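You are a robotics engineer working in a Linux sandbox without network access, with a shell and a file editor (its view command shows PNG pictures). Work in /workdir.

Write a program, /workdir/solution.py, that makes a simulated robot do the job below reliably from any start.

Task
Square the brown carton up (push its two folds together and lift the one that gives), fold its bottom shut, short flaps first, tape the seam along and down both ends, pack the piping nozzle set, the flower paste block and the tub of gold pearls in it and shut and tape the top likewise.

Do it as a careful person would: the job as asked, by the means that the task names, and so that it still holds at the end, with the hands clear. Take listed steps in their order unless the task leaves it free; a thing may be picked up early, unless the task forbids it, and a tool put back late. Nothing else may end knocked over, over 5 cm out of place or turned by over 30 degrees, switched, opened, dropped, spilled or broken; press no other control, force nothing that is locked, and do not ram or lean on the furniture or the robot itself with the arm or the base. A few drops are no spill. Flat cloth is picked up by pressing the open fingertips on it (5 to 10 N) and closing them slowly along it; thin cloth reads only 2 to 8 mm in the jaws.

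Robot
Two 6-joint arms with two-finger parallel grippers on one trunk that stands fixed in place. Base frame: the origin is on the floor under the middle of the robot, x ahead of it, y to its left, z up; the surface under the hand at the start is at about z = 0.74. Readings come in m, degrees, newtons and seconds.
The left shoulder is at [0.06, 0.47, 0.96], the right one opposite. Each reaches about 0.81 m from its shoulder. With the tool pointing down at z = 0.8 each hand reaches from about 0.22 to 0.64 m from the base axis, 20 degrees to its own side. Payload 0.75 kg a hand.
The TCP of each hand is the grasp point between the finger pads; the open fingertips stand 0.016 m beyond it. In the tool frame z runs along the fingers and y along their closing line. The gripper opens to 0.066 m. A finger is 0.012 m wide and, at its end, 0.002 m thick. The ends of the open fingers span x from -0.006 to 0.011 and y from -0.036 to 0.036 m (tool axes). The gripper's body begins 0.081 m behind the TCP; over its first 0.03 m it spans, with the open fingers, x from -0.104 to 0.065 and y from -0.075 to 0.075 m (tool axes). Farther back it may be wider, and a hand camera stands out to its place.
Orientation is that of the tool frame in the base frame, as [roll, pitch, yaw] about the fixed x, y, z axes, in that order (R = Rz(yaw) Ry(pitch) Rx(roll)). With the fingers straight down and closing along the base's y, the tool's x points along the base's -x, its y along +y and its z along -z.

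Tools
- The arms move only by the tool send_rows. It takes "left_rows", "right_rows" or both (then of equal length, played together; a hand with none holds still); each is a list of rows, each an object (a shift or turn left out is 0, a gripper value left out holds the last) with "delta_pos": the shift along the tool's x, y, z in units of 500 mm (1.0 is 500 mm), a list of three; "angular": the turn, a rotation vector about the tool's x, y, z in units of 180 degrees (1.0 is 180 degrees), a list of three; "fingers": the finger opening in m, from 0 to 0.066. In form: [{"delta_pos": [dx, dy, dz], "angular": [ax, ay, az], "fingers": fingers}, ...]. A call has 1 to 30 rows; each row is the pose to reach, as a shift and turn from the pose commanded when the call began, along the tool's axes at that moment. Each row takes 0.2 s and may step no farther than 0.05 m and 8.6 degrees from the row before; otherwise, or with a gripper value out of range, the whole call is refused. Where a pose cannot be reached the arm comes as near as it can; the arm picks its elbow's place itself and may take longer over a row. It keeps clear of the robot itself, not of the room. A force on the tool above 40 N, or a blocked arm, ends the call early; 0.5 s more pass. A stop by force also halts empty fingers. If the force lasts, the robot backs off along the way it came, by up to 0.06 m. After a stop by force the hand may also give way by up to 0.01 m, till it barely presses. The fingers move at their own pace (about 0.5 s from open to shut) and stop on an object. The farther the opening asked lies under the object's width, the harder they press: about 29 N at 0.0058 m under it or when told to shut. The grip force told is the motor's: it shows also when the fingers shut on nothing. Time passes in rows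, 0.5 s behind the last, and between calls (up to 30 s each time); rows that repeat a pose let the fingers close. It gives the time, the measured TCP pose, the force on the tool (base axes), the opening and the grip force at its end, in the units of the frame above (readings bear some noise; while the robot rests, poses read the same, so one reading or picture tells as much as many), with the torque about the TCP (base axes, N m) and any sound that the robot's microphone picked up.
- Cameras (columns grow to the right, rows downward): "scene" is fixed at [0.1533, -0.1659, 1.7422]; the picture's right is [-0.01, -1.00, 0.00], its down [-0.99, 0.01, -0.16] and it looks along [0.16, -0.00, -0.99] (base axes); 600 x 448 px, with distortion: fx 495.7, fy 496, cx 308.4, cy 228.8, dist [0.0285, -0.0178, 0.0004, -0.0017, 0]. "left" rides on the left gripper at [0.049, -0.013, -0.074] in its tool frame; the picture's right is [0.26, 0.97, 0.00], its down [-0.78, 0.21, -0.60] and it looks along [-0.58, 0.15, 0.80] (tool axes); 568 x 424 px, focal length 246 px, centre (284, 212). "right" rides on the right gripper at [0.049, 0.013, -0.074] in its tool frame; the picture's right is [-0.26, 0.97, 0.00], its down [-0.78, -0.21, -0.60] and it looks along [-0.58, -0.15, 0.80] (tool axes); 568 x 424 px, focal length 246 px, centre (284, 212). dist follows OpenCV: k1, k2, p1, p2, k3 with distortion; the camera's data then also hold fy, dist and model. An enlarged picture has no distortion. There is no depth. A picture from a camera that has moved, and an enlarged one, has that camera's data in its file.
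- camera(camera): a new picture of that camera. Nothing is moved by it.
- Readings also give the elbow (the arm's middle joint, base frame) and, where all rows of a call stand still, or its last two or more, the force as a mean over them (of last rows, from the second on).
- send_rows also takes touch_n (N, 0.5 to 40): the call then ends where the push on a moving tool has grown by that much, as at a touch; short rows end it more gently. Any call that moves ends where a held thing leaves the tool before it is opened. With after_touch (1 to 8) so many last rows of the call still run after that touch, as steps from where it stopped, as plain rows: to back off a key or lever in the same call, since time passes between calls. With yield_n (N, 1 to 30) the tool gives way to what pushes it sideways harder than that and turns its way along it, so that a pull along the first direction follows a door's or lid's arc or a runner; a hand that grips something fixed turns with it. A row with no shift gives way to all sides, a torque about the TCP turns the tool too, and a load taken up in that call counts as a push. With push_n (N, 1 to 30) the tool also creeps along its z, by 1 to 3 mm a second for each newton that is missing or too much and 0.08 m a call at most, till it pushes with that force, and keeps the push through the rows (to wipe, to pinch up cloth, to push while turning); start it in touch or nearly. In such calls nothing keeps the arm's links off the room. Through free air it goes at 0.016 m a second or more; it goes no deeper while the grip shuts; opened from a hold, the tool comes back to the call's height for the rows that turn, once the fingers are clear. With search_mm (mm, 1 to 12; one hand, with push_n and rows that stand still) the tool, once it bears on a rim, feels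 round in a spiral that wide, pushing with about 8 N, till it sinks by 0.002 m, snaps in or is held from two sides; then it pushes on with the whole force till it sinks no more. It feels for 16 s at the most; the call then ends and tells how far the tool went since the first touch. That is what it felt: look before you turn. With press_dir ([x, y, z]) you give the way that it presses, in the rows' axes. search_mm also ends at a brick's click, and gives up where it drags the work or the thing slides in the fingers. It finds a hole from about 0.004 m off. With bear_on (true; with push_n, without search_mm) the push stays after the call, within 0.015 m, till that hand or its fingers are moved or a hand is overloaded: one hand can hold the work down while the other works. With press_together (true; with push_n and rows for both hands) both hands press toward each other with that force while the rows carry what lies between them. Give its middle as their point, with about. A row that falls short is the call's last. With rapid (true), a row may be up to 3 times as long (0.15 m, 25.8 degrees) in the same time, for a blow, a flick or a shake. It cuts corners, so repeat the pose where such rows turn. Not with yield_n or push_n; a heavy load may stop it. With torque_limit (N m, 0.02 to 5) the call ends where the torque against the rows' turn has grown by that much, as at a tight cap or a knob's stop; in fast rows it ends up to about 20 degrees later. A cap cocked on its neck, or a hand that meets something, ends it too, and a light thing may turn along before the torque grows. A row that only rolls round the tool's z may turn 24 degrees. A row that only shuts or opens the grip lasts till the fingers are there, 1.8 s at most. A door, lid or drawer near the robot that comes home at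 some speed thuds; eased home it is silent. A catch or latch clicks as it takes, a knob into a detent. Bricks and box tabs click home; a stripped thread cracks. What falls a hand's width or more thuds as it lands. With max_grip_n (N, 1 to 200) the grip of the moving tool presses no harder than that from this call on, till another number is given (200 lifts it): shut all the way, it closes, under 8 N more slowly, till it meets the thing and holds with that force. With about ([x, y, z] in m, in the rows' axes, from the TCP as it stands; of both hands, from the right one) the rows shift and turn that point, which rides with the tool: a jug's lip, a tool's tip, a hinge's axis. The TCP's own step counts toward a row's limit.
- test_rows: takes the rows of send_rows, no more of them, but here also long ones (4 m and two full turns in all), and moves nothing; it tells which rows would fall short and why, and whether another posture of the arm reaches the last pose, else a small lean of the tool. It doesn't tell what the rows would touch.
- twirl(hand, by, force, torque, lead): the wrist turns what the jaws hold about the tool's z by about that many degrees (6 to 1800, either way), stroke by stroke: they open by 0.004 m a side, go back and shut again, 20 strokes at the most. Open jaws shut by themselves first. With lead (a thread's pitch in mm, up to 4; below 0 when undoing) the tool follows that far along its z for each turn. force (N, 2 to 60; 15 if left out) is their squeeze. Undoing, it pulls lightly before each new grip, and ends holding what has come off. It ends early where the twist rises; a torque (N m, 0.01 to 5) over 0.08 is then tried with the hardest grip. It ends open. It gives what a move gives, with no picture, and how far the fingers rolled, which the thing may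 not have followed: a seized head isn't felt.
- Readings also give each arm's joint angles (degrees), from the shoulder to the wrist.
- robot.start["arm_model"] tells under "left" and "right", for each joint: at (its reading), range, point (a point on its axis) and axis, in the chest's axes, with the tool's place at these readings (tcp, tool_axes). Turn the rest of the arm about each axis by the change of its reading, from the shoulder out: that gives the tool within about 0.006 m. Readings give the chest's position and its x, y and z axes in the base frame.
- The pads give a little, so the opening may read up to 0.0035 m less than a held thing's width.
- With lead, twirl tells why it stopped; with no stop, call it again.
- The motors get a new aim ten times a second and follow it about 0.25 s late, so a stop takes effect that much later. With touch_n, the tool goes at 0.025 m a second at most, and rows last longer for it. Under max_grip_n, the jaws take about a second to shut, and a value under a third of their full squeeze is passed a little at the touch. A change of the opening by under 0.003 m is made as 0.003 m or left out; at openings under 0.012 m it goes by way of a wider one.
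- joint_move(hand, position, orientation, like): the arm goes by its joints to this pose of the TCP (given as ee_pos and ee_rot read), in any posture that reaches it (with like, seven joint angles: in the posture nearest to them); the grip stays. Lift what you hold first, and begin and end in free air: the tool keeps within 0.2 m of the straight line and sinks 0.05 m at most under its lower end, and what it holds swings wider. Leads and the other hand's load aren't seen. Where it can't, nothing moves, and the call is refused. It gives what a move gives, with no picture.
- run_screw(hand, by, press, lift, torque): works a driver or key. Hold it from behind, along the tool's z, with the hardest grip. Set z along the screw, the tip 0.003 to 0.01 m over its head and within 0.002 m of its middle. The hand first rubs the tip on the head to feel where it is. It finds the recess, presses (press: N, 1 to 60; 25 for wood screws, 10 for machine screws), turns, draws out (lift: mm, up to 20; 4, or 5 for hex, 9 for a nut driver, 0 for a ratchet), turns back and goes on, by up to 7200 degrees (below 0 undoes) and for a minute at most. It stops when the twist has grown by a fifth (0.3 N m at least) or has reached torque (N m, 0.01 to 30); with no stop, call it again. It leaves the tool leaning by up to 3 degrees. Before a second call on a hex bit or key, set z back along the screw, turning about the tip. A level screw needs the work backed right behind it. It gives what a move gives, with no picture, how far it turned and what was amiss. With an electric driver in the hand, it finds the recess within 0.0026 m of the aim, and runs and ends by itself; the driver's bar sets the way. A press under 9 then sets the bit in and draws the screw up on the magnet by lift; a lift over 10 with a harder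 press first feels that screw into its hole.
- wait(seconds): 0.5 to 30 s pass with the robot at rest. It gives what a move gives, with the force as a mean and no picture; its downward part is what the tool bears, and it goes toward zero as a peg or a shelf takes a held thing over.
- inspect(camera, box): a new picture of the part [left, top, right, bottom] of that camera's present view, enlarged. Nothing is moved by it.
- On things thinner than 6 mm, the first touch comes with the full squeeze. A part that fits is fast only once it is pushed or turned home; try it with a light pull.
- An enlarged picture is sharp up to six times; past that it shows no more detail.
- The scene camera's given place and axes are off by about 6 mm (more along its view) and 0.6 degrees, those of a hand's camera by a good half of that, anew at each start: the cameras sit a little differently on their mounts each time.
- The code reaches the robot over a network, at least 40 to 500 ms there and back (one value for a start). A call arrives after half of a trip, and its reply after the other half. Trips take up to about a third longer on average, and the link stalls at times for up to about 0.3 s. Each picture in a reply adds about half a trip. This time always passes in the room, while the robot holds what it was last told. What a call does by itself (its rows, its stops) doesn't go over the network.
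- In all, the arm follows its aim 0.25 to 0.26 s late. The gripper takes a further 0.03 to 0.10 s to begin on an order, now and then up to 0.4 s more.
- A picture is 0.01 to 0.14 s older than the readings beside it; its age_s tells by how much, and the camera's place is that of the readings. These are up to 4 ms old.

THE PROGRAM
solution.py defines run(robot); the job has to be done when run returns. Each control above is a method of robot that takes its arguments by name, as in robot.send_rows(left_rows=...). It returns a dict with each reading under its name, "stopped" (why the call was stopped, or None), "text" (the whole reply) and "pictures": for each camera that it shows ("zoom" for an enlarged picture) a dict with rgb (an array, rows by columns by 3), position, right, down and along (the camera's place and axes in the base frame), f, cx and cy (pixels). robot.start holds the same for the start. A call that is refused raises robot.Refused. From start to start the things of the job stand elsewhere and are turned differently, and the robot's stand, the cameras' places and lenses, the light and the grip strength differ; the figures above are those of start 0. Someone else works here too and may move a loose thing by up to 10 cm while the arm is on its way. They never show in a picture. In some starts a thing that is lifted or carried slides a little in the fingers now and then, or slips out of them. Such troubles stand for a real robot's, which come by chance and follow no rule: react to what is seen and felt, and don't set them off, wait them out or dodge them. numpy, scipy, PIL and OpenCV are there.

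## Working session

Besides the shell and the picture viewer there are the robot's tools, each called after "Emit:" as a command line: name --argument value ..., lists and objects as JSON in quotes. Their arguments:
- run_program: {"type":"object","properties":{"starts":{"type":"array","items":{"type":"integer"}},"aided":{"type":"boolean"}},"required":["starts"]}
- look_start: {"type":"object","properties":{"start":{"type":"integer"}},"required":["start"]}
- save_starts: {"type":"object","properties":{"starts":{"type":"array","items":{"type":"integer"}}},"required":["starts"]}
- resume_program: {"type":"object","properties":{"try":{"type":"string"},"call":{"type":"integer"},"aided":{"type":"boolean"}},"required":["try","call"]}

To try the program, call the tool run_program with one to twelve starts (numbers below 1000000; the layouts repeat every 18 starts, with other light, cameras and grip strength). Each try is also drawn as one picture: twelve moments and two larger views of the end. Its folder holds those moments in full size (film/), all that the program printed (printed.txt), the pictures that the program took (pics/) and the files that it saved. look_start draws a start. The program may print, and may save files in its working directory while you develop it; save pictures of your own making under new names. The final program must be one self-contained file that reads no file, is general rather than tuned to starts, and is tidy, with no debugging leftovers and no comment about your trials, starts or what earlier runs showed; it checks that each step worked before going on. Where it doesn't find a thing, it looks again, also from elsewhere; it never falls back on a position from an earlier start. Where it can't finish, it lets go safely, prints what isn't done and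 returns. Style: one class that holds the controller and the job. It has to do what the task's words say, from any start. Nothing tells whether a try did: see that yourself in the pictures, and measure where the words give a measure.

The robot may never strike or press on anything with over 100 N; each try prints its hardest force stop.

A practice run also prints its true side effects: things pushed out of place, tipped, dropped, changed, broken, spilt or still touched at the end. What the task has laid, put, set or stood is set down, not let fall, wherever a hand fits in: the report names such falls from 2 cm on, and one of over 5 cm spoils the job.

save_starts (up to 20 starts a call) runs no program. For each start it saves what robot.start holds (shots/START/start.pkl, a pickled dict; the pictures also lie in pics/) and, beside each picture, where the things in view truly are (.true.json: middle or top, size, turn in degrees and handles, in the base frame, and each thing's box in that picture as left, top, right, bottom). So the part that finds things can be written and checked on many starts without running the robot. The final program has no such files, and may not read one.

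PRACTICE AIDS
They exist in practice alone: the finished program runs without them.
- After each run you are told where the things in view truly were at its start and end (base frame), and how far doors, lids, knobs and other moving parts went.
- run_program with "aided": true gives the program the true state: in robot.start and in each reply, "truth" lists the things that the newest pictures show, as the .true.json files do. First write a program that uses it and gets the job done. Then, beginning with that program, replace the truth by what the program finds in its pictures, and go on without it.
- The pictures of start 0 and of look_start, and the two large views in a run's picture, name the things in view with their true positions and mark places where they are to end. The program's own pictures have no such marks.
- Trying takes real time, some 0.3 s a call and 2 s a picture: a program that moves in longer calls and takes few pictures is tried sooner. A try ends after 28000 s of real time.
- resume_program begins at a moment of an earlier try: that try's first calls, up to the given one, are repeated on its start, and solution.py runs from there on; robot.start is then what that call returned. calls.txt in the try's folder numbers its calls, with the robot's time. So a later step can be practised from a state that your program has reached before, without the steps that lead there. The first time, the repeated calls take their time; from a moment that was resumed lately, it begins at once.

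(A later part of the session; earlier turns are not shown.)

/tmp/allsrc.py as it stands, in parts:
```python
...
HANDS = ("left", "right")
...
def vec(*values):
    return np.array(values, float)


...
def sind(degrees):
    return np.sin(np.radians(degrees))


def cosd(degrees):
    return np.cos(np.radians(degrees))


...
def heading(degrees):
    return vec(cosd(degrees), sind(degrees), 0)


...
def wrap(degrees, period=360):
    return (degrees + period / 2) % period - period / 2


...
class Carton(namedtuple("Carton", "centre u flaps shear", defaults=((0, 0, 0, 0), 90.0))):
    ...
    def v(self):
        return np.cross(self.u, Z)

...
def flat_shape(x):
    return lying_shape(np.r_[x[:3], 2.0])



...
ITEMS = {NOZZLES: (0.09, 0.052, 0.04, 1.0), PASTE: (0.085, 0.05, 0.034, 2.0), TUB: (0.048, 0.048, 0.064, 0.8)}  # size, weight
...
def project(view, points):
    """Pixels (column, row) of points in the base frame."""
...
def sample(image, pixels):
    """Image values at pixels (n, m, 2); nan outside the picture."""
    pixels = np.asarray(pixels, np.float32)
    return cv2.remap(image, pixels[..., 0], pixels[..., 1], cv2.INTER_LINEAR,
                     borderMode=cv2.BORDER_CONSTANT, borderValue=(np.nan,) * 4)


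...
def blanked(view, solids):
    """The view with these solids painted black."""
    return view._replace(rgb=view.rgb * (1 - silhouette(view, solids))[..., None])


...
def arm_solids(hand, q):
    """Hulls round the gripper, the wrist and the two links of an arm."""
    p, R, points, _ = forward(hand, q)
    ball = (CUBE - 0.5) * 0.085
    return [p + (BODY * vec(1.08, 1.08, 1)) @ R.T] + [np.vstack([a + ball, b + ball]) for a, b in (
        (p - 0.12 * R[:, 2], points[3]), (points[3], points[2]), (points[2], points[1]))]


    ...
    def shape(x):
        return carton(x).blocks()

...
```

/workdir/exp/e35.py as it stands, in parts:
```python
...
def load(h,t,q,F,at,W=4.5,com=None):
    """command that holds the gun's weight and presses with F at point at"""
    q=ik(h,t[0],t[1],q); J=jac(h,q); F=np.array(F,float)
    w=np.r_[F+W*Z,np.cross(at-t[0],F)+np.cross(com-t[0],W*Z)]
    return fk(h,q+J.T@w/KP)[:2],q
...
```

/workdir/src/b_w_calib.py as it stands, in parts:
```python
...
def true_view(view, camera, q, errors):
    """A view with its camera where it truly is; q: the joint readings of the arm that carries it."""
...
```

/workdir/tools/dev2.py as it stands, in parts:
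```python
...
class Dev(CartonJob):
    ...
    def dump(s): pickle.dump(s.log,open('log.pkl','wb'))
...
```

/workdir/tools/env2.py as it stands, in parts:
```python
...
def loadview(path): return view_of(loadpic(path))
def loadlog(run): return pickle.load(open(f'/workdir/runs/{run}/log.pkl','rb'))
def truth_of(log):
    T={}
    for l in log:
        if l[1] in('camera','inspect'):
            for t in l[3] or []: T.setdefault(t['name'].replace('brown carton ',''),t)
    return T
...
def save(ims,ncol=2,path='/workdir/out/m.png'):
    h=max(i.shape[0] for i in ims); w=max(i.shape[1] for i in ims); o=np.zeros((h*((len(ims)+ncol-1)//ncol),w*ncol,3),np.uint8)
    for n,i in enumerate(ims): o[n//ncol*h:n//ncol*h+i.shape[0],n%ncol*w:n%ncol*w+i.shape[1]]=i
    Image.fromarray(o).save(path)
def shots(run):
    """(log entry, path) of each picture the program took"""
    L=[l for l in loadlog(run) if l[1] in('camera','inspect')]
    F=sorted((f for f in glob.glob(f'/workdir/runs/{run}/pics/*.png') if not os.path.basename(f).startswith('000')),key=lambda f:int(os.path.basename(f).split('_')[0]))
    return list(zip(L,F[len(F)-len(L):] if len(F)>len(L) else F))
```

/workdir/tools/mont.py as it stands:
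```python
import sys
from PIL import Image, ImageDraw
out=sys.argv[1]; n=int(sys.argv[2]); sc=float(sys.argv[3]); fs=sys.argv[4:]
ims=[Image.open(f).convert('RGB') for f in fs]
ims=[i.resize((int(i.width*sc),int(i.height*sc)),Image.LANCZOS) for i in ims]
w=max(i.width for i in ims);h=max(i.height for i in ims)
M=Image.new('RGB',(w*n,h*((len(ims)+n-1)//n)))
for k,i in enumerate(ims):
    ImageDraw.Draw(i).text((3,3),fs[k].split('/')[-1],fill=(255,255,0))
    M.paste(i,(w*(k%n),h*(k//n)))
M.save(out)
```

View /workdir/out/m.png

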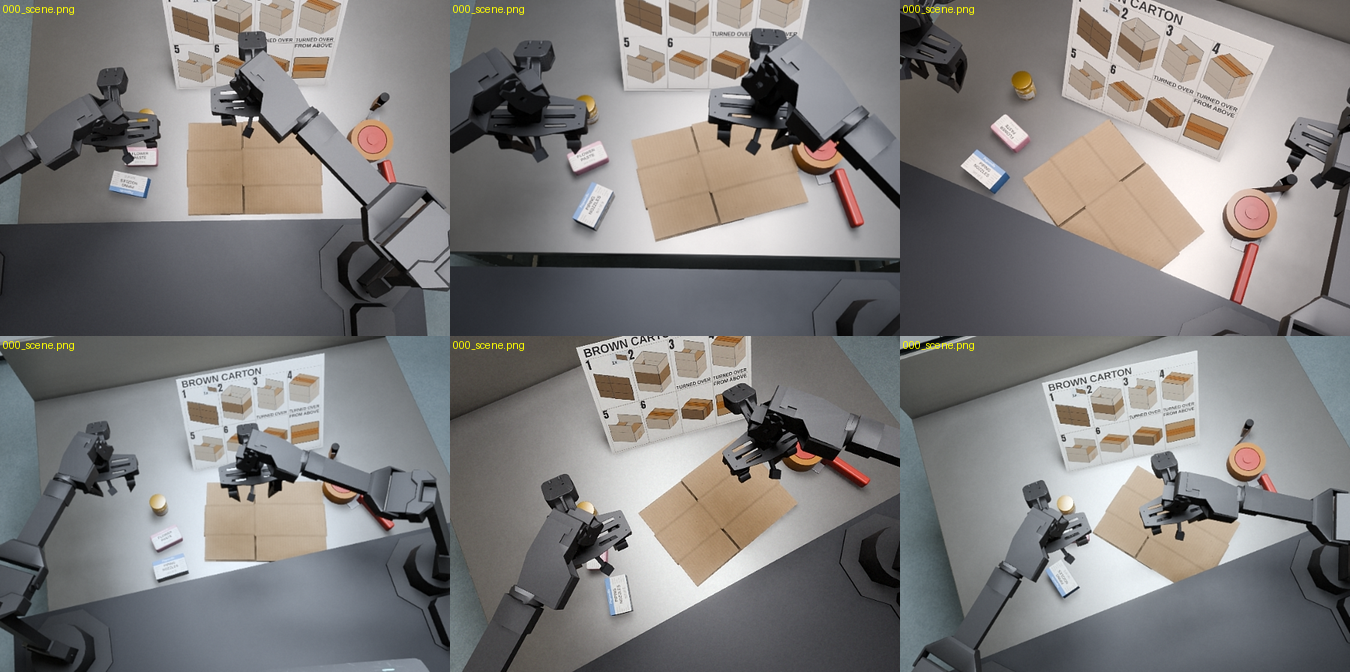

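```bash
cd /workdir && cd runs/052_start10/pics && python3 ../../../tools/mont.py /workdir/out/m.png 3 0.8 294_right.png 296_zoom.png 306_right.png 314_right.png 320_right.png 338_right.png; cd /workdir; cat runs/052_start10/printed.txt | head -30
```

```text
245 box [340 -36] g55 err [3 5 0] 0.6 sh89/89 [90 90 90 90] s0.86 BB89 FB89 FT3 LB90 RB92
[ 0.42   -0.362  38.6992] [ 0.417 -0.359 40.   ]
269 lift want [-256 -258  148] read [-257 -259  151] true [-339  -93  165] th-90 dw [ 0.  1. -0.] o21.8 box [ 0 -4  0] -1
MARK i 269 t578
273 near want [-136    0   -5] read [-134   -3   -7] true [-133   -4  -14] th36 dw [0. 1. 0.] o21.8 box [ 0 -4  0] -1
275 wall -120 want [-121    0   -5] read [-116   -2   -3] true [-119   -1  -15] th36 dw [1. 1. 2.] o21.8 box [ 0 -4  0] -1
  !! 276 ['heard: rip, rip']
277 up want [-121    0   66] read [-112   -3   67] true [-111   -3   59] th37 dw [2. 1. 1.] o22.1 box [ 1 -5  0] -1
  !! 280 ['heard: snap']
281 top 55 want [-98   0  54] read [-118  -12   25] true [-123  -12   15] th18 dw [1. 1. 1.] o21.8 box [ 0 -4  0] -1
285 mid want [-40   0  54] read [-66 -13  29] true [-123  -45   18] th3 dw [3. 1. 2.] o21.8 box [55 11  0] 8
288 end want [95  0 54] read [110  -1  43] true [ 13 -21  62] th-54 dw [-7. -1. 11.] o25.3 box [55 11  0] 8
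  !! 289 ['heard: rip']
  !! 290 ['heard: rip']
292 last 108 want [108   0  40] read [65  0 63] true [ -7 -12  62] th-66 dw [-0.  2.  0.] o21.8 box [55 11  0] 8
  !! 293 ['heard: rip']
294 down want [109   0  -3] read [56  2 51] true [-22 -10  62] th-75 dw [1. 3. 4.] o22.7 box [55 11  0] 8
  !! 295 ['heard: rip']
  !! 297 ['heard: rip']
298 cut want [109   0  -3] read [39 14 52] true [-54 -11  62] th-52 dw [-2. -0.  8.] o24.0 box [55 11  0] 8
  !! 299 ['heard: snap, rip, snap']
[ 0.427 -0.354 40.   ]
308 box [305  12] g64 err [2 5 0] 0.4 sh92/91 [90 90 90 90] s1.03 BB90 FB90 LB90 RB92
MARK j 308 t652
```

View /workdir/out/m.png

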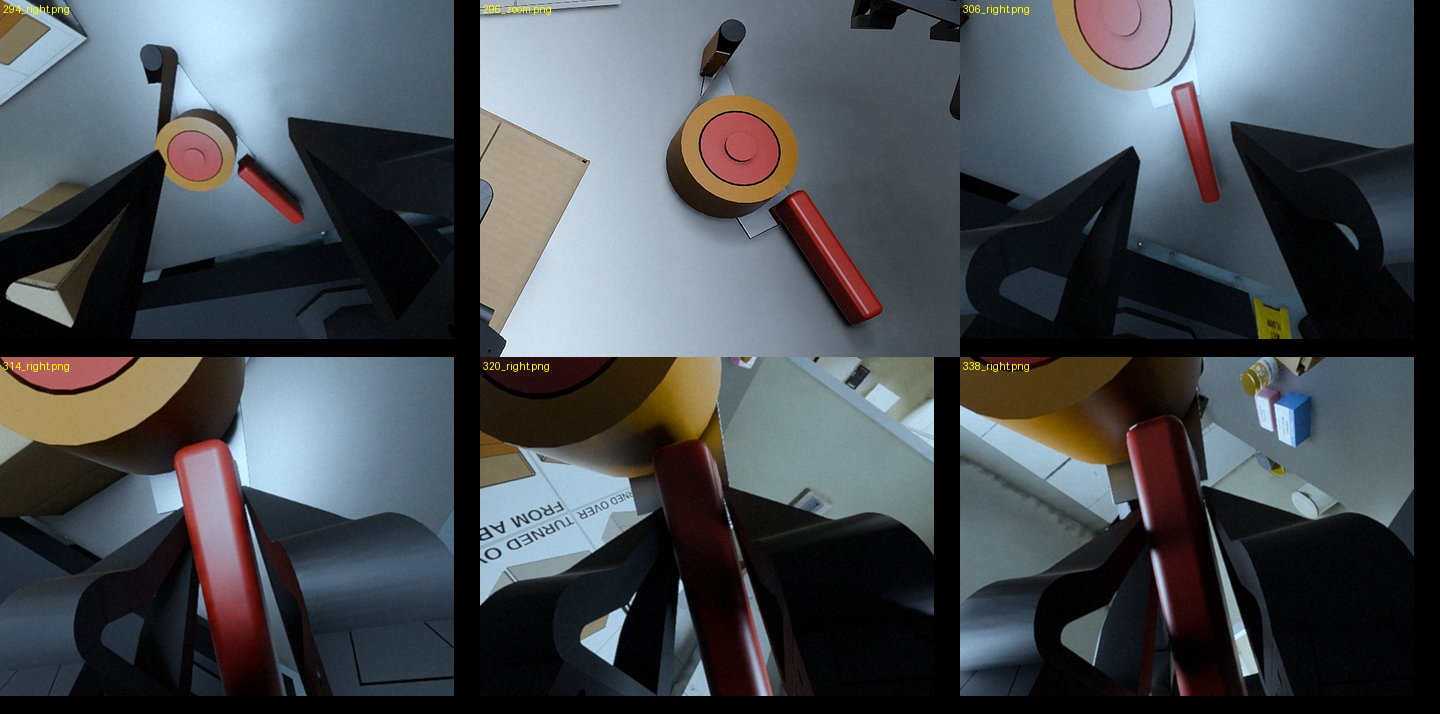

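```bash
cd /workdir && cat runs/053_start10/printed.txt | cut -c1-150; echo; sed -n '/MARK p/,$p' runs/055_start10/printed.txt | cut -c1-150; ls runs/055_start10 runs/055_start10/film
```

```text
274 wall -113 want [-115    0    0] read [-113   -6    3] true [-117   -6  -10] th35 dw [1. 1. 3.] o22.1 box [ 0 -4  0] -1
  !! 275 ['heard: rip, rip']
276 up want [-113    0   53] read [-107   -7   54] true [-118   -8   35] th32 dw [1. 1. 6.] o22.7 box [ 1 -4  0] -1
278 up want [-113    0   60] read [-107   -8   59] true [-120   -9   37] th32 dw [0. 1. 6.] o22.7 box [ 1 -4  0] -1
280 up want [-113    0   66] read [-107   -8   63] true [-119   -9   44] th32 dw [0. 1. 6.] o22.7 box [ 1 -4  0] -1
  !! 281 ['heard: rip']
282 up want [-113    0   72] read [-104   -6   76] true [-110   -8   61] th34 dw [-0.  1.  4.] o22.7 box [ 1 -4  0] -1
  !! 283 ['heard: rip']
284 top 76 want [-91   0  76] read [-76  -7  70] true [-71  -7  65] th31 dw [ 1.  2. -1.] o21.8 box [ 0 -4  0] -1
  !! 285 ['heard: rip, rip']
289 mid want [-40   0  70] read [-36  -7  69] true [-31  -9  64] th13 dw [ 0.  1. -3.] o22.1 box [ 0 -5  0] -1
  !! 290 ['heard: rip']
291 on want [ 0  0 69] read [10 -5 69] true [14 -8 64] th5 dw [-0. -0. -3.] o22.1 box [ 0 -5  0] -1
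  !! 292 ['heard: rip']
293 on want [40  0 69] read [49 -2 69] true [52 -4 63] th-4 dw [ 2. -0. -3.] o22.1 box [ 0 -5  0] -1
  !! 294 ['heard: rip']
295 on want [75  0 69] read [79 -2 69] true [73 -4 63] th-15 dw [ 2. -1. -1.] o21.8 box [ 0 -5  0] -1
  !! 296 ['heard: rip']
297 on want [97  0 69] read [104  -3  68] true [99 -7 63] th-18 dw [-0. -1. -1.] o21.8 box [ 0 -5  0] -1
  !! 298 ['heard: rip']
299 end want [97  0 68] read [97 -4 65] true [88 -8 62] th-54 dw [ 1. -1. -1.] o21.8 box [ 0 -5  0] -1
  !! 300 ['heard: rip']
301 over want [125   0  37] read [132  -1  43] true [121  -5  41] th-58 dw [ 0. -1. -1.] o21.8 box [ 0 -5  0] -1
  !! 302 ['heard: rip']
305 last 110 want [112   0  37] read [110  -6  42] true [122 -10  21] th-51 dw [ 2. -2. -9.] o23.7 box [-2 -4  0] 0
307 down want [110   0  -5] read [107  -7   8] true [122 -15 -15] th-51 dw [  4.  -4. -10.] o24.0 box [-2 -4  0] 0
  !! 308 ['heard: snap']
309 cut want [110   0  -5] read [103  -5   8] true [127 -15 -12] th-38 dw [  5.  -4. -11.] o24.3 box [-3 -3  0] 0
[ 0.42  -0.358 40.   ]
319 box [345 -33] g57 err [2 5 0] 0.7 sh91/91 [90 90 90 90] s0.87 BB90 FB90 LB90 RB92
MARK j 319 t653

MARK p 481 t971
MARK q 488 t986
494 wall -119 want [-120    0    0] read [-119   -7    0] true [-118   15  -13] th35 dw [-0.  8.  3.] o22.4 box [-2 -5 -2] -1
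  !! 495 ['heard: rip, snap, rip']
497 up want [-119    0   57] read [-112   -7   52] true [-117    9   32] th32 dw [-1.  6.  5.] o23.0 box [-2 -5 -2] -1
  !! 498 ['heard: rip']
499 up want [-119    0   64] read [-112   -7   58] true [-117    9   38] th32 dw [-1.  6.  6.] o23.0 box [-2 -5 -2] -1
501 up want [-119    0   72] read [-112   -7   66] true [-118    8   44] th31 dw [-1.  6.  6.] o23.0 box [-2 -5 -2] -1
  !! 502 ['heard: rip']
503 up want [-119    0   79] read [-110   -7   77] true [-110    9   63] th34 dw [0. 6. 4.] o23.0 box [-2 -5 -2] -1
505 up want [-119    0   86] read [-73   0  95] true [-70  12  80] th39 dw [-1.  6.  3.] o22.1 box [-2 -5 -2] -1
  !! 506 ['heard: rip']
507 top 95 want [-69   0  89] read [-63  -8  74] true [-56   7  65] th28 dw [ 1.  6. -0.] o21.8 box [-2 -5 -2] -1
  !! 508 ['heard: rip']
512 mid want [-40   0  72] read [-40  -1  71] true [-28   7  65] th12 dw [-0.  4. -3.] o22.1 box [-2 -5 -2] -1
  !! 513 ['heard: rip']
514 on want [ 0  0 71] read [ 7 -3 72] true [17  4 64] th4 dw [ 1.  3. -3.] o22.1 box [-2 -5 -2] -1
  !! 515 ['heard: rip, rip']
516 on want [40  0 72] read [51 -1 73] true [58  8 65] th-5 dw [ 1.  4. -3.] o22.1 box [-2 -5 -2] -1
  !! 517 ['heard: rip']
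518 on want [75  0 73] read [84  0 72] true [81  3 63] th-15 dw [ 1.  2. -1.] o21.8 box [-2 -5 -2] -1
  !! 519 ['heard: rip']
520 on want [97  0 72] read [105   1  70] true [99  1 63] th-19 dw [ 1.  1. -0.] o21.8 box [-2 -5 -2] -1
  !! 521 ['heard: rip']
522 end want [97  0 70] read [97 -3 65] true [86 -3 62] th-52 dw [ 1.  0. -0.] o21.8 box [-2 -5 -2] -1
  !! 523 ['heard: rip']
524 over want [125   0  37] read [126   5  56] true [116   6  56] th-58 dw [ 1.  1. -1.] o21.8 box [-2 -5 -2] -1
526 last 121 want [119   0  37] read [121   2  62] true [113   6  57] th-58 dw [ 0.  1. -2.] o21.8 box [-3 -6 -2] 0
528 down want [121   0   3] read [123   9  55] true [113   9  56] th-64 dw [ 1. -1. -0.] o21.8 box [-4 -6 -2] 0
532 cut want [121   0   3] read [120  21  61] true [116   8  56] th-34 dw [ 1. -4. -1.] o21.8 box [-5 -6 -2] 0
  !! 533 ['heard: rip, snap, rip, snap']
[ 0.435 -0.344 40.   ]
542 box [342 -32] g61 err [0 6 2] 0.8 sh91/89 [90 90 90 90] s0.76 BB90 BT90 FB90 FT90 LB90 LT90 RT90
MARK r 542 t1063
runs/055_start10:
calls.txt
film
film.png
log.pkl
pics
printed.txt
solution.py
state_o.pkl
state_p.pkl
state_q.pkl
state_r.pkl

runs/055_start10/film:
00_653s.png
01_762s.png
02_853s.png
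03_922s.png
04_997s.png
05_1002s.png
06_1004s.png
07_1019s.png
08_1023s.png
09_1030s.png
10_1034s.png
11_1063s.png
```

```bash
cd /workdir && ls runs | tr '\n' ' '; cat > /tmp/it.py <<'E'
exec(open('/workdir/tools/env2.py').read())
ims=[]
for s in (1,2,4,5,6,7,9,11,13,15,17,8):
    for cam in ('scene','left'):
        f=glob.glob(f'/workdir/shots/{s}/pics/*{cam}.png')[0]; v=loadview(f)
        T={t['name']:t for t in json.load(open(glob.glob(f'/workdir/shots/{s}/pics/*scene.true.json')[0]))['things']}
        if cam=='scene':
            c=np.mean([T[n]['centre'] for n in ITEMS if n in T],0); p=project(v,c).astype(int)
            im=np.pad(v.rgb,((100,100),(100,100),(0,0)))[p[1]+25:p[1]+175,p[0]+25:p[0]+175]
            ims.append(cv2.resize(im,(300,300),interpolation=cv2.INTER_CUBIC))
save(ims,4)
E
python3 /tmp/it.py
```

```text
002_start6 003_start6 004_start6 005_start15 006_start15 007_start15 008_start15 009_start15 010_start15 011_start15 012_start15 013_start15 014_start15 015_start15 016_start15 017_start15 018_start15 019_start15 020_start15 021_start15 022_start15 023_start15 024_start15 025_start15 026_start15 027_start15 028_start15 029_start15 030_start15 031_start15 032_start15 033_start15 034_start15 035_start15 036_start15 037_start15 038_start15 039_start15 040_start15 041_start15 042_start15 043_start15 044_start1 044_start12 044_start15 044_start9 045_start0 045_start10 045_start12 045_start13 045_start15 045_start16 045_start2 045_start7 045_start8 046_start10 047_start10 047_start16 047_start7 048_start10 049_start10 050_start10 051_start10 052_start10 053_start10 054_start10 055_start10 
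```

View /workdir/out/m.png

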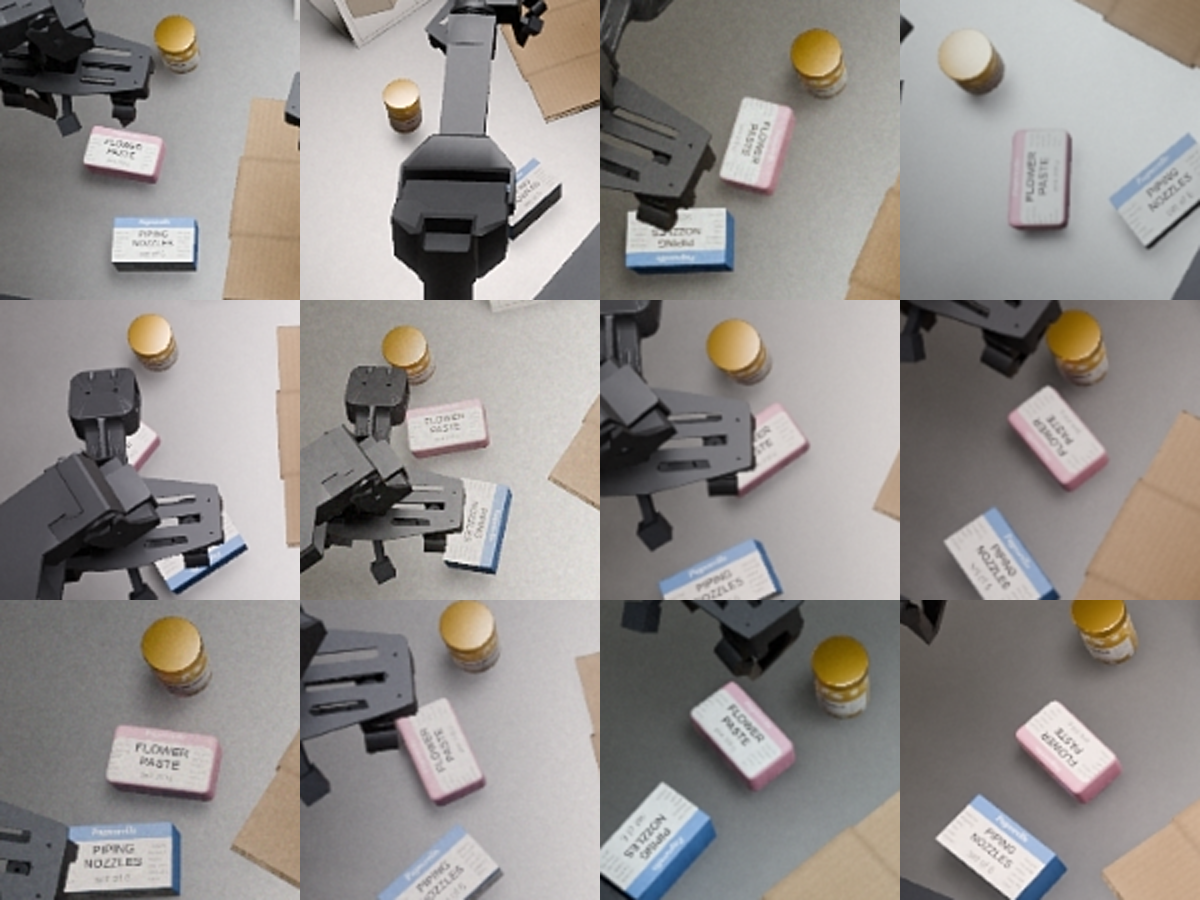

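```bash
cd /workdir && ls runs/045_start0/pics/*.png runs/047_start7/pics/*.png | xargs -n1 basename | tr '\n' ' '; cat > /tmp/it.py <<'E'
exec(open('/workdir/tools/env2.py').read())
def rect(v,c,ex,ey,hx,hy,res):
    a,b=np.meshgrid(np.arange(-hx,hx,res)+res/2,np.arange(hy,-hy,-res)-res/2)
    return np.nan_to_num(sample(v.rgb.astype(np.float32),project(v,c+a[...,None]*ex+b[...,None]*ey))).astype(np.uint8)
ims=[]
for s in (8,17):
    v=loadview(glob.glob(f'/workdir/shots/{s}/pics/*scene.png')[0])
    T={t['name']:t for t in json.load(open(glob.glob(f'/workdir/shots/{s}/pics/*scene.true.json')[0]))['things']}
    print(T['carton leaflet'])
for s in (16,12):
    v=loadview(glob.glob(f'/workdir/shots/{s}/pics/*scene.png')[0])
    T={t['name']:t for t in json.load(open(glob.glob(f'/workdir/shots/{s}/pics/*scene.true.json')[0]))['things']}
    t=T['carton leaflet']; ex=heading(t['yaw']); back=heading(t['yaw']+90); ey=back*sind(36)+Z*cosd(36)
    ims.append(rect(v,vec(*t['centre']),ex,ey,0.25,0.2,0.001))
save(ims,2)
E
python3 /tmp/it.py
```

```text
000_left.png 000_right.png 000_scene.png 000_left.png 000_right.png 000_scene.png 003_scene.png 004_zoom.png 007_left.png 011_left.png 014_left.png 017_left.png 021_right.png 025_right.png 028_right.png 031_right.png 033_zoom.png 034_scene.png 035_scene.png 049_scene.png 064_scene.png 080_scene.png 088_scene.png 089_zoom.png 098_scene.png 099_zoom.png 108_scene.png 110_scene.png 112_scene.png 114_scene.png {'name': 'carton leaflet', 'centre': [0.579, -0.124, 0.873], 'size': [0.42, 0.193, 0.265], 'yaw': -92.0, 'tilt': 0, 'foot_top_z': [0.74, 1.005], 'box': [216, -1, 499, 217]}
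{'name': 'carton leaflet', 'centre': [0.64, -0.175, 0.873], 'size': [0.42, 0.193, 0.265], 'yaw': -90.0, 'tilt': 0, 'foot_top_z': [0.74, 1.005], 'box': [340, -1, 617, 291]}Traceback (most recent call last):
  File "/tmp/it.py", line 13, in <module>
    t=T['carton leaflet']; ex=heading(t['yaw']); back=heading(t['yaw']+90); ey=back*sind(36)+Z*cosd(36)
      ~^^^^^^^^^^^^^^^^^^
KeyError: 'carton leaflet'
```

View /workdir/out/m.png

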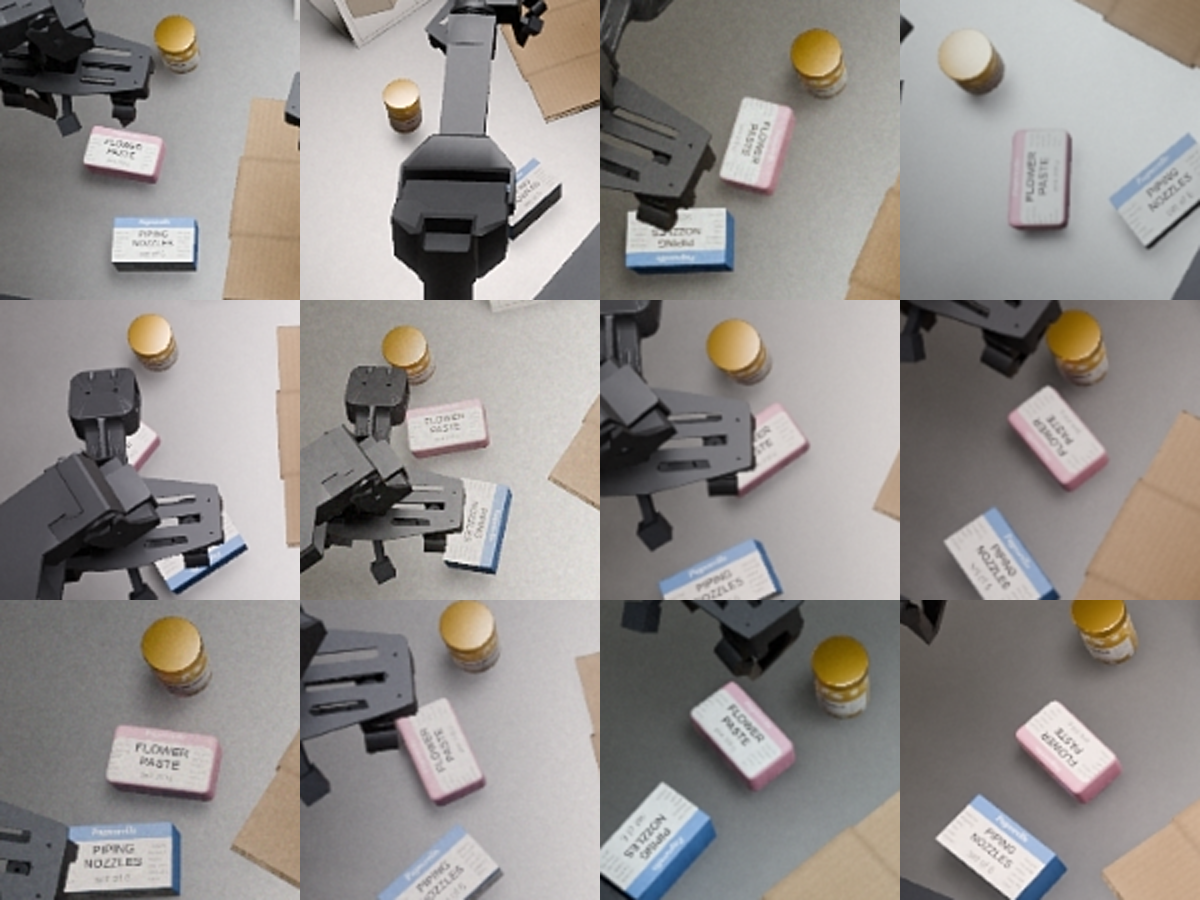

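```bash
cd /workdir && cat tools/calchk.py; ls runs/044_start1/*.pkl runs/046_start10/*.pkl runs/047_start16/*.pkl; ls runs/044_start1/pics/*.png | xargs -n1 basename | tr '\n' ' '; python3 - <<'E'
import pickle
L=pickle.load(open('/workdir/runs/044_start1/log.pkl','rb'))
print([(l[0],l[1],len(l)) for l in L if l[1] in('camera','inspect')][:5])
E
```

```text
exec(open('/workdir/tools/env2.py').read())
for run in sys.argv[1:]:
    S=shots(run); T=truth_of(loadlog(run)); t=T.get('brown carton')
    sh=[]
    for l,f in S[1:10]:
        cam=l[2]['camera']; sh.append((loadview(f),cam,None if cam=='scene' else np.radians(np.delete(l[4][cam+'_joint angles'],2))))
    tr=np.r_[t['centre'][:2],wrap(t['yaw']+180)]
    g=fit_outline(sh[0][0],flat_shape,tr,vec(.02,.02,5),(25,8,3))[0]
    E,x,s=solve_errors(sh,g)
    src=open('/workdir/src/b_w_calib.py').read().replace('flat_shape(x)','flat_shape(flat)'); G=dict(globals()); exec(src,G)
    E2,x2,s2=G['solve_errors'](sh,tr)
    print(run,'scene-only',np.round((g-tr)*[1e3,1e3,1],1),'cal',np.round((x-tr)*[1e3,1e3,1],1),np.round(s,1))
    for EE,xx in((E,x),(E2,tr)):
        o=[]
        for shot in sh:
            v=true_view(*shot,EE[shot[1]]); _,m,_=fit_outline(v,lambda d:flat_shape(xx),np.zeros(1),np.ones(1),(3,)); o.append(np.median(np.abs(edge_errors(v,flat_shape(xx),m))) if m else -1)
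        print('  res',np.round(o,2),'mount',mm(EE['left'][6:]),mm(EE['right'][6:]),mm(EE['scene']))
    for h in HANDS:
        print(' ',h[0],np.round(np.degrees(E[h][:6]),1),np.round(np.degrees(E2[h][:6]),1),end=' ')
        for p in(vec(.35,0,.76),vec(.45,.33*SIDE[h],.76),vec(.35,0,.93)):
            q=inverse(h,p,leaning(-outward(h,p),20,-X)); print(mm(forward(h,q+E[h][:6])[0]-forward(h,q+E2[h][:6])[0]),end='')
        print()
    v1,v2=true_view(sh[0][0],'scene',None,E['scene']),true_view(sh[0][0],'scene',None,E2['scene']); o=[]
    for p in(vec(.35,0,.76),vec(.45,.33,.76),vec(.45,-.33,.76),vec(.35,0,.93)):
        d=v1.R@v2.R.T@(p-v2.p); o.append(mm(v1.p+d*(p[2]-v1.p[2])/d[2]-p)[:2])
    print('  scene',*o)
runs/044_start1/log.pkl
runs/046_start10/log.pkl
runs/047_start16/log.pkl
runs/047_start16/state_a.pkl
runs/047_start16/state_b.pkl
runs/047_start16/state_c.pkl
000_left.png 000_right.png 000_scene.png 004_scene.png 005_zoom.png 006_zoom.png 007_zoom.png 010_left.png 012_left.png 015_left.png 017_left.png 020_left.png 022_left.png 025_left.png 027_left.png 031_left.png 034_left.png 036_left.png 039_left.png 041_left.png 048_right.png 050_right.png 053_right.png 055_right.png 058_right.png 060_right.png 063_right.png 065_right.png 070_right.png 072_right.png 074_right.png 077_right.png 079_right.png [(3, 'camera', 5), (4, 'inspect', 5), (5, 'inspect', 5), (6, 'inspect', 5), (8, 'camera', 5)]
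```

```bash
cd /workdir && cat > tools/mkdata.py <<'E'
exec(open('/workdir/tools/env2.py').read())
src=open('/workdir/src/b_w_calib.py').read().replace('flat_shape(x)','flat_shape(flat)'); G=dict(globals()); exec(src,G)
D=[]
def q_of(l,cam): return None if cam=='scene' else np.radians(np.delete(l[4][cam+'_joint angles'],2))
for run in ('044_start1','044_start9','044_start12','044_start15','047_start7','047_start10','047_start16'):
    S=shots(run); T=truth_of(loadlog(run)); t=T['brown carton']; tr=np.r_[t['centre'][:2],wrap(t['yaw']+180)]
    use=S[1:10] if run<'045' and 0 else ([S[1]]+S[4:17:2]+S[17::2] if run<'045' else S[1:10])
    sh=[(loadview(f),l[2]['camera'],q_of(l,l[2]['camera'])) for l,f in use]
    E,_,s=G['solve_errors'](sh,tr); print(run,np.round(s,1),flush=True)
    now=dict(T)
    for l,f in S:
        cam=l[2]['camera']; now=dict(now); now.update({t['name']:t for t in l[3] or []})
        D.append(dict(run=run,file=f,cam=cam,q=q_of(l,cam),E=E,truth=now,seen=[t['name'] for t in l[3] or []]))
for s in range(18):
    T={t['name']:t for f in glob.glob(f'/workdir/shots/{s}/pics/*.true.json') for t in json.load(open(f))['things']}
    f=glob.glob(f'/workdir/shots/{s}/pics/*scene.png')[0]; st=pickle.load(open(f'/workdir/shots/{s}/start.pkl','rb'))
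    D.append(dict(run='s%d'%s,file=f,cam='scene',q=None,E={'scene':np.zeros(6)},truth=T,seen=[t['name'] for t in json.load(open(f.replace('.png','.true.json')))['things']],
      arms={h:np.radians(np.delete(st[h+'_joint angles'],2)) for h in HANDS}))
pickle.dump(D,open('/workdir/out/data.pkl','wb')); print(len(D))
E
time python3 tools/mkdata.py
cat >> tools/env2.py <<'E'
def dview(d):
    v=true_view(loadview(d['file']),d['cam'],d['q'],d['E'][d['cam']])
    return blanked(v,[s for h in HANDS for s in arm_solids(h,d['arms'][h])]) if 'arms' in d else v
def data(): return pickle.load(open('/workdir/out/data.pkl','rb'))
def rect(v,c,ex,ey,hx,hy,res):
    a,b=np.meshgrid(np.arange(-hx,hx,res)+res/2,np.arange(hy,-hy,-res)-res/2)
    return np.nan_to_num(sample(v.rgb.astype(np.float32),project(v,c+a[...,None]*ex+b[...,None]*ey))).astype(np.uint8)
E
cat > /tmp/it.py <<'E'
exec(open('/workdir/tools/env2.py').read())
D=data(); ims=[]
def grid(im,step):
    im=im.copy(); h,w=im.shape[:2]
    for k in range(-20,21):
        x=int(w/2+k*step); y=int(h/2+k*step)
        if 0<=x<w: im[:6 if k%5 else 14,x]=(0,255,0)
        if 0<=y<h: im[y,:6 if k%5 else 14]=(0,255,0)
    return im
d=[d for d in D if d['run']=='047_start16' and 'scene' in d['file']][0]; v=dview(d); T=d['truth']
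t=T['carton leaflet']; ims.append(grid(rect(v,vec(*t['centre']),heading(t['yaw']),heading(t['yaw']+90)*sind(36)+Z*cosd(36),0.25,0.2,0.0008),12.5))
d=[d for d in D if d['run']=='044_start15' and 'zoom' in d['file']]
for e in d:
    if 'red tape gun' in e['seen']:
        t=e['truth']['red tape gun']; im=grid(rect(dview(e),vec(*t['centre'][:2],0.795),heading(t['yaw']),heading(t['yaw']+90),0.16,0.08,0.0005),20)
ims.append(im)
row=[]
for n in ITEMS:
    for e in d:
        if n in e['seen']:
            t=e['truth'][n]; im=grid(rect(dview(e),vec(*t['centre'][:2],t['foot_top_z'][1]),heading(t['yaw']),heading(t['yaw']+90),0.053,0.04,0.00025),40)
    row.append(im)
o=np.zeros((830,1280,3),np.uint8); o[:500,:625]=ims[0]; o[:320,640:]=ims[1]
for k,im in enumerate(row): o[505:825,k*426:k*426+424]=im
save([o],1)
E
python3 /tmp/it.py
```

```text
044_start1 [0.8 0.7 0.7 0.5 0.7 0.7 0.6 0.8 0.6 0.7 0.6 0.5 0.6 0.7 0.3]
044_start9 [0.9 0.5 0.7 0.5 0.6 0.8 0.5 0.5 0.6 0.6 0.7 0.5 0.7]
044_start12 [0.6 0.6 0.7 0.6 0.6 0.7 0.6 0.7 0.7 0.6 0.5 0.4 0.6 0.3 0.2]
044_start15 [0.7 0.7 0.4 0.5 0.8 0.9 0.6 0.7 0.7 0.5 0.7 0.6 0.6 0.7 0.7]
047_start7 [0.7 0.5 0.3 0.6 0.6 0.4 0.5 0.7 0.6]
047_start10 [0.8 0.6 0.7 0.7 0.3 0.6 0.7 0.6 0. ]
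047_start16 [0.7 0.5 0.6 0.6 0.6 0.6 0.6 0.6 0.4]
203
real	0m37.378s
user	0m49.972s
sys	0m0.221s
Traceback (most recent call last):
  File "/tmp/it.py", line 16, in <module>
    ims.append(im)
               ^^
NameError: name 'im' is not defined. Did you mean: 'mm'?
```

View /workdir/out/m.png

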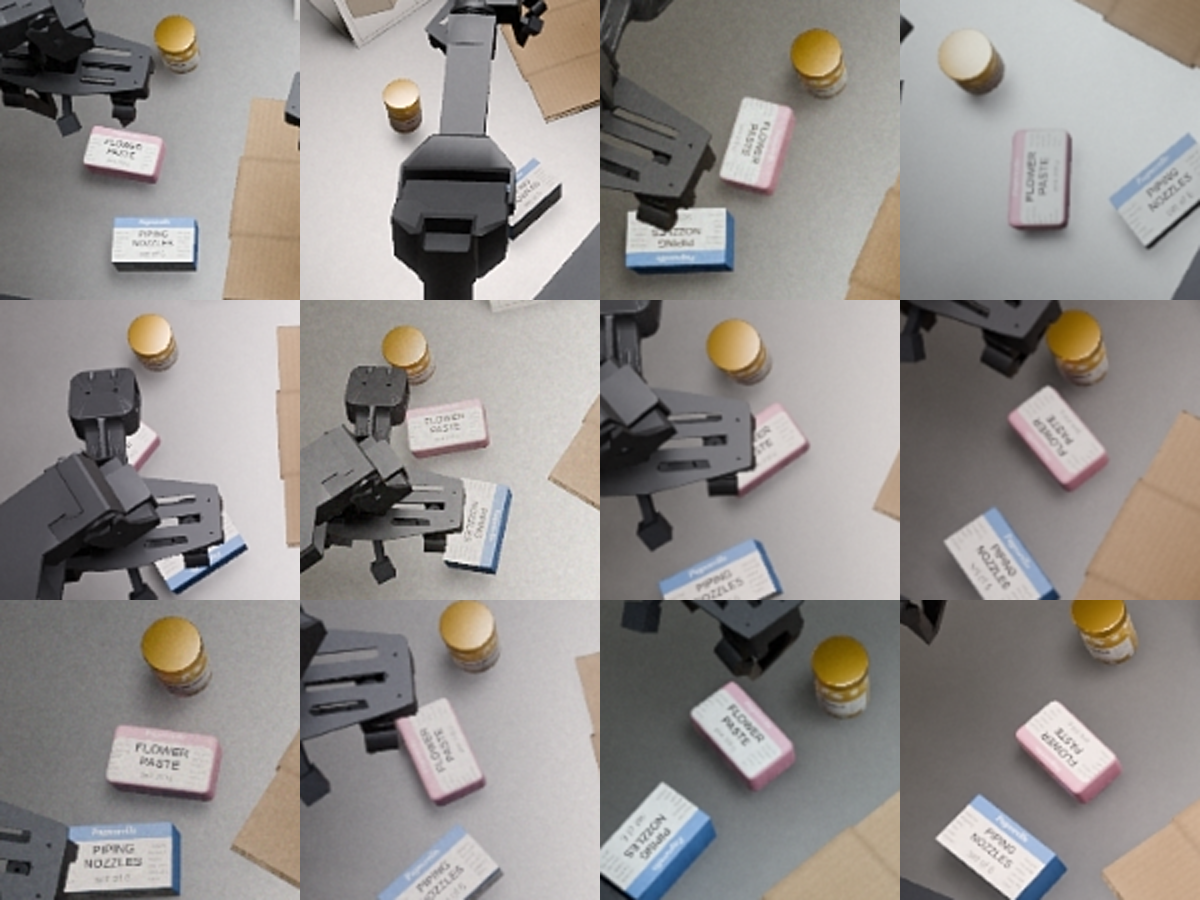

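```bash
cd /workdir && rm -f out/m.png && python3 - <<'E'
s=open('/tmp/it.py').read()
s=s.replace("""for e in d:
    if 'red tape gun' in e['seen']:""","""def best(n):
    c=[(dview(e),e) for e in D if e['run']<'s' and n in e['truth'] and e['cam']=='scene']
    def sc(v,e):
        p=vec(*e['truth'][n]['centre']); px=project(v,p+0.04*np.array([X,-X,Y,-Y])*(3 if 'gun' in n else 1)); return v.f[0]/np.linalg.norm(p-v.p)*((px>0).all() and (px<v.rgb.shape[1::-1]).all())
    return [max(c,key=lambda a:sc(*a))[1]]
for e in best('red tape gun'):
    if 1:""").replace("""    for e in d:
        if n in e['seen']:""","""    for e in best(n):
        if 1:""")
open('/tmp/it.py','w').write(s)
E
python3 /tmp/it.py; ls out/m.png
```

```text
out/m.png
```

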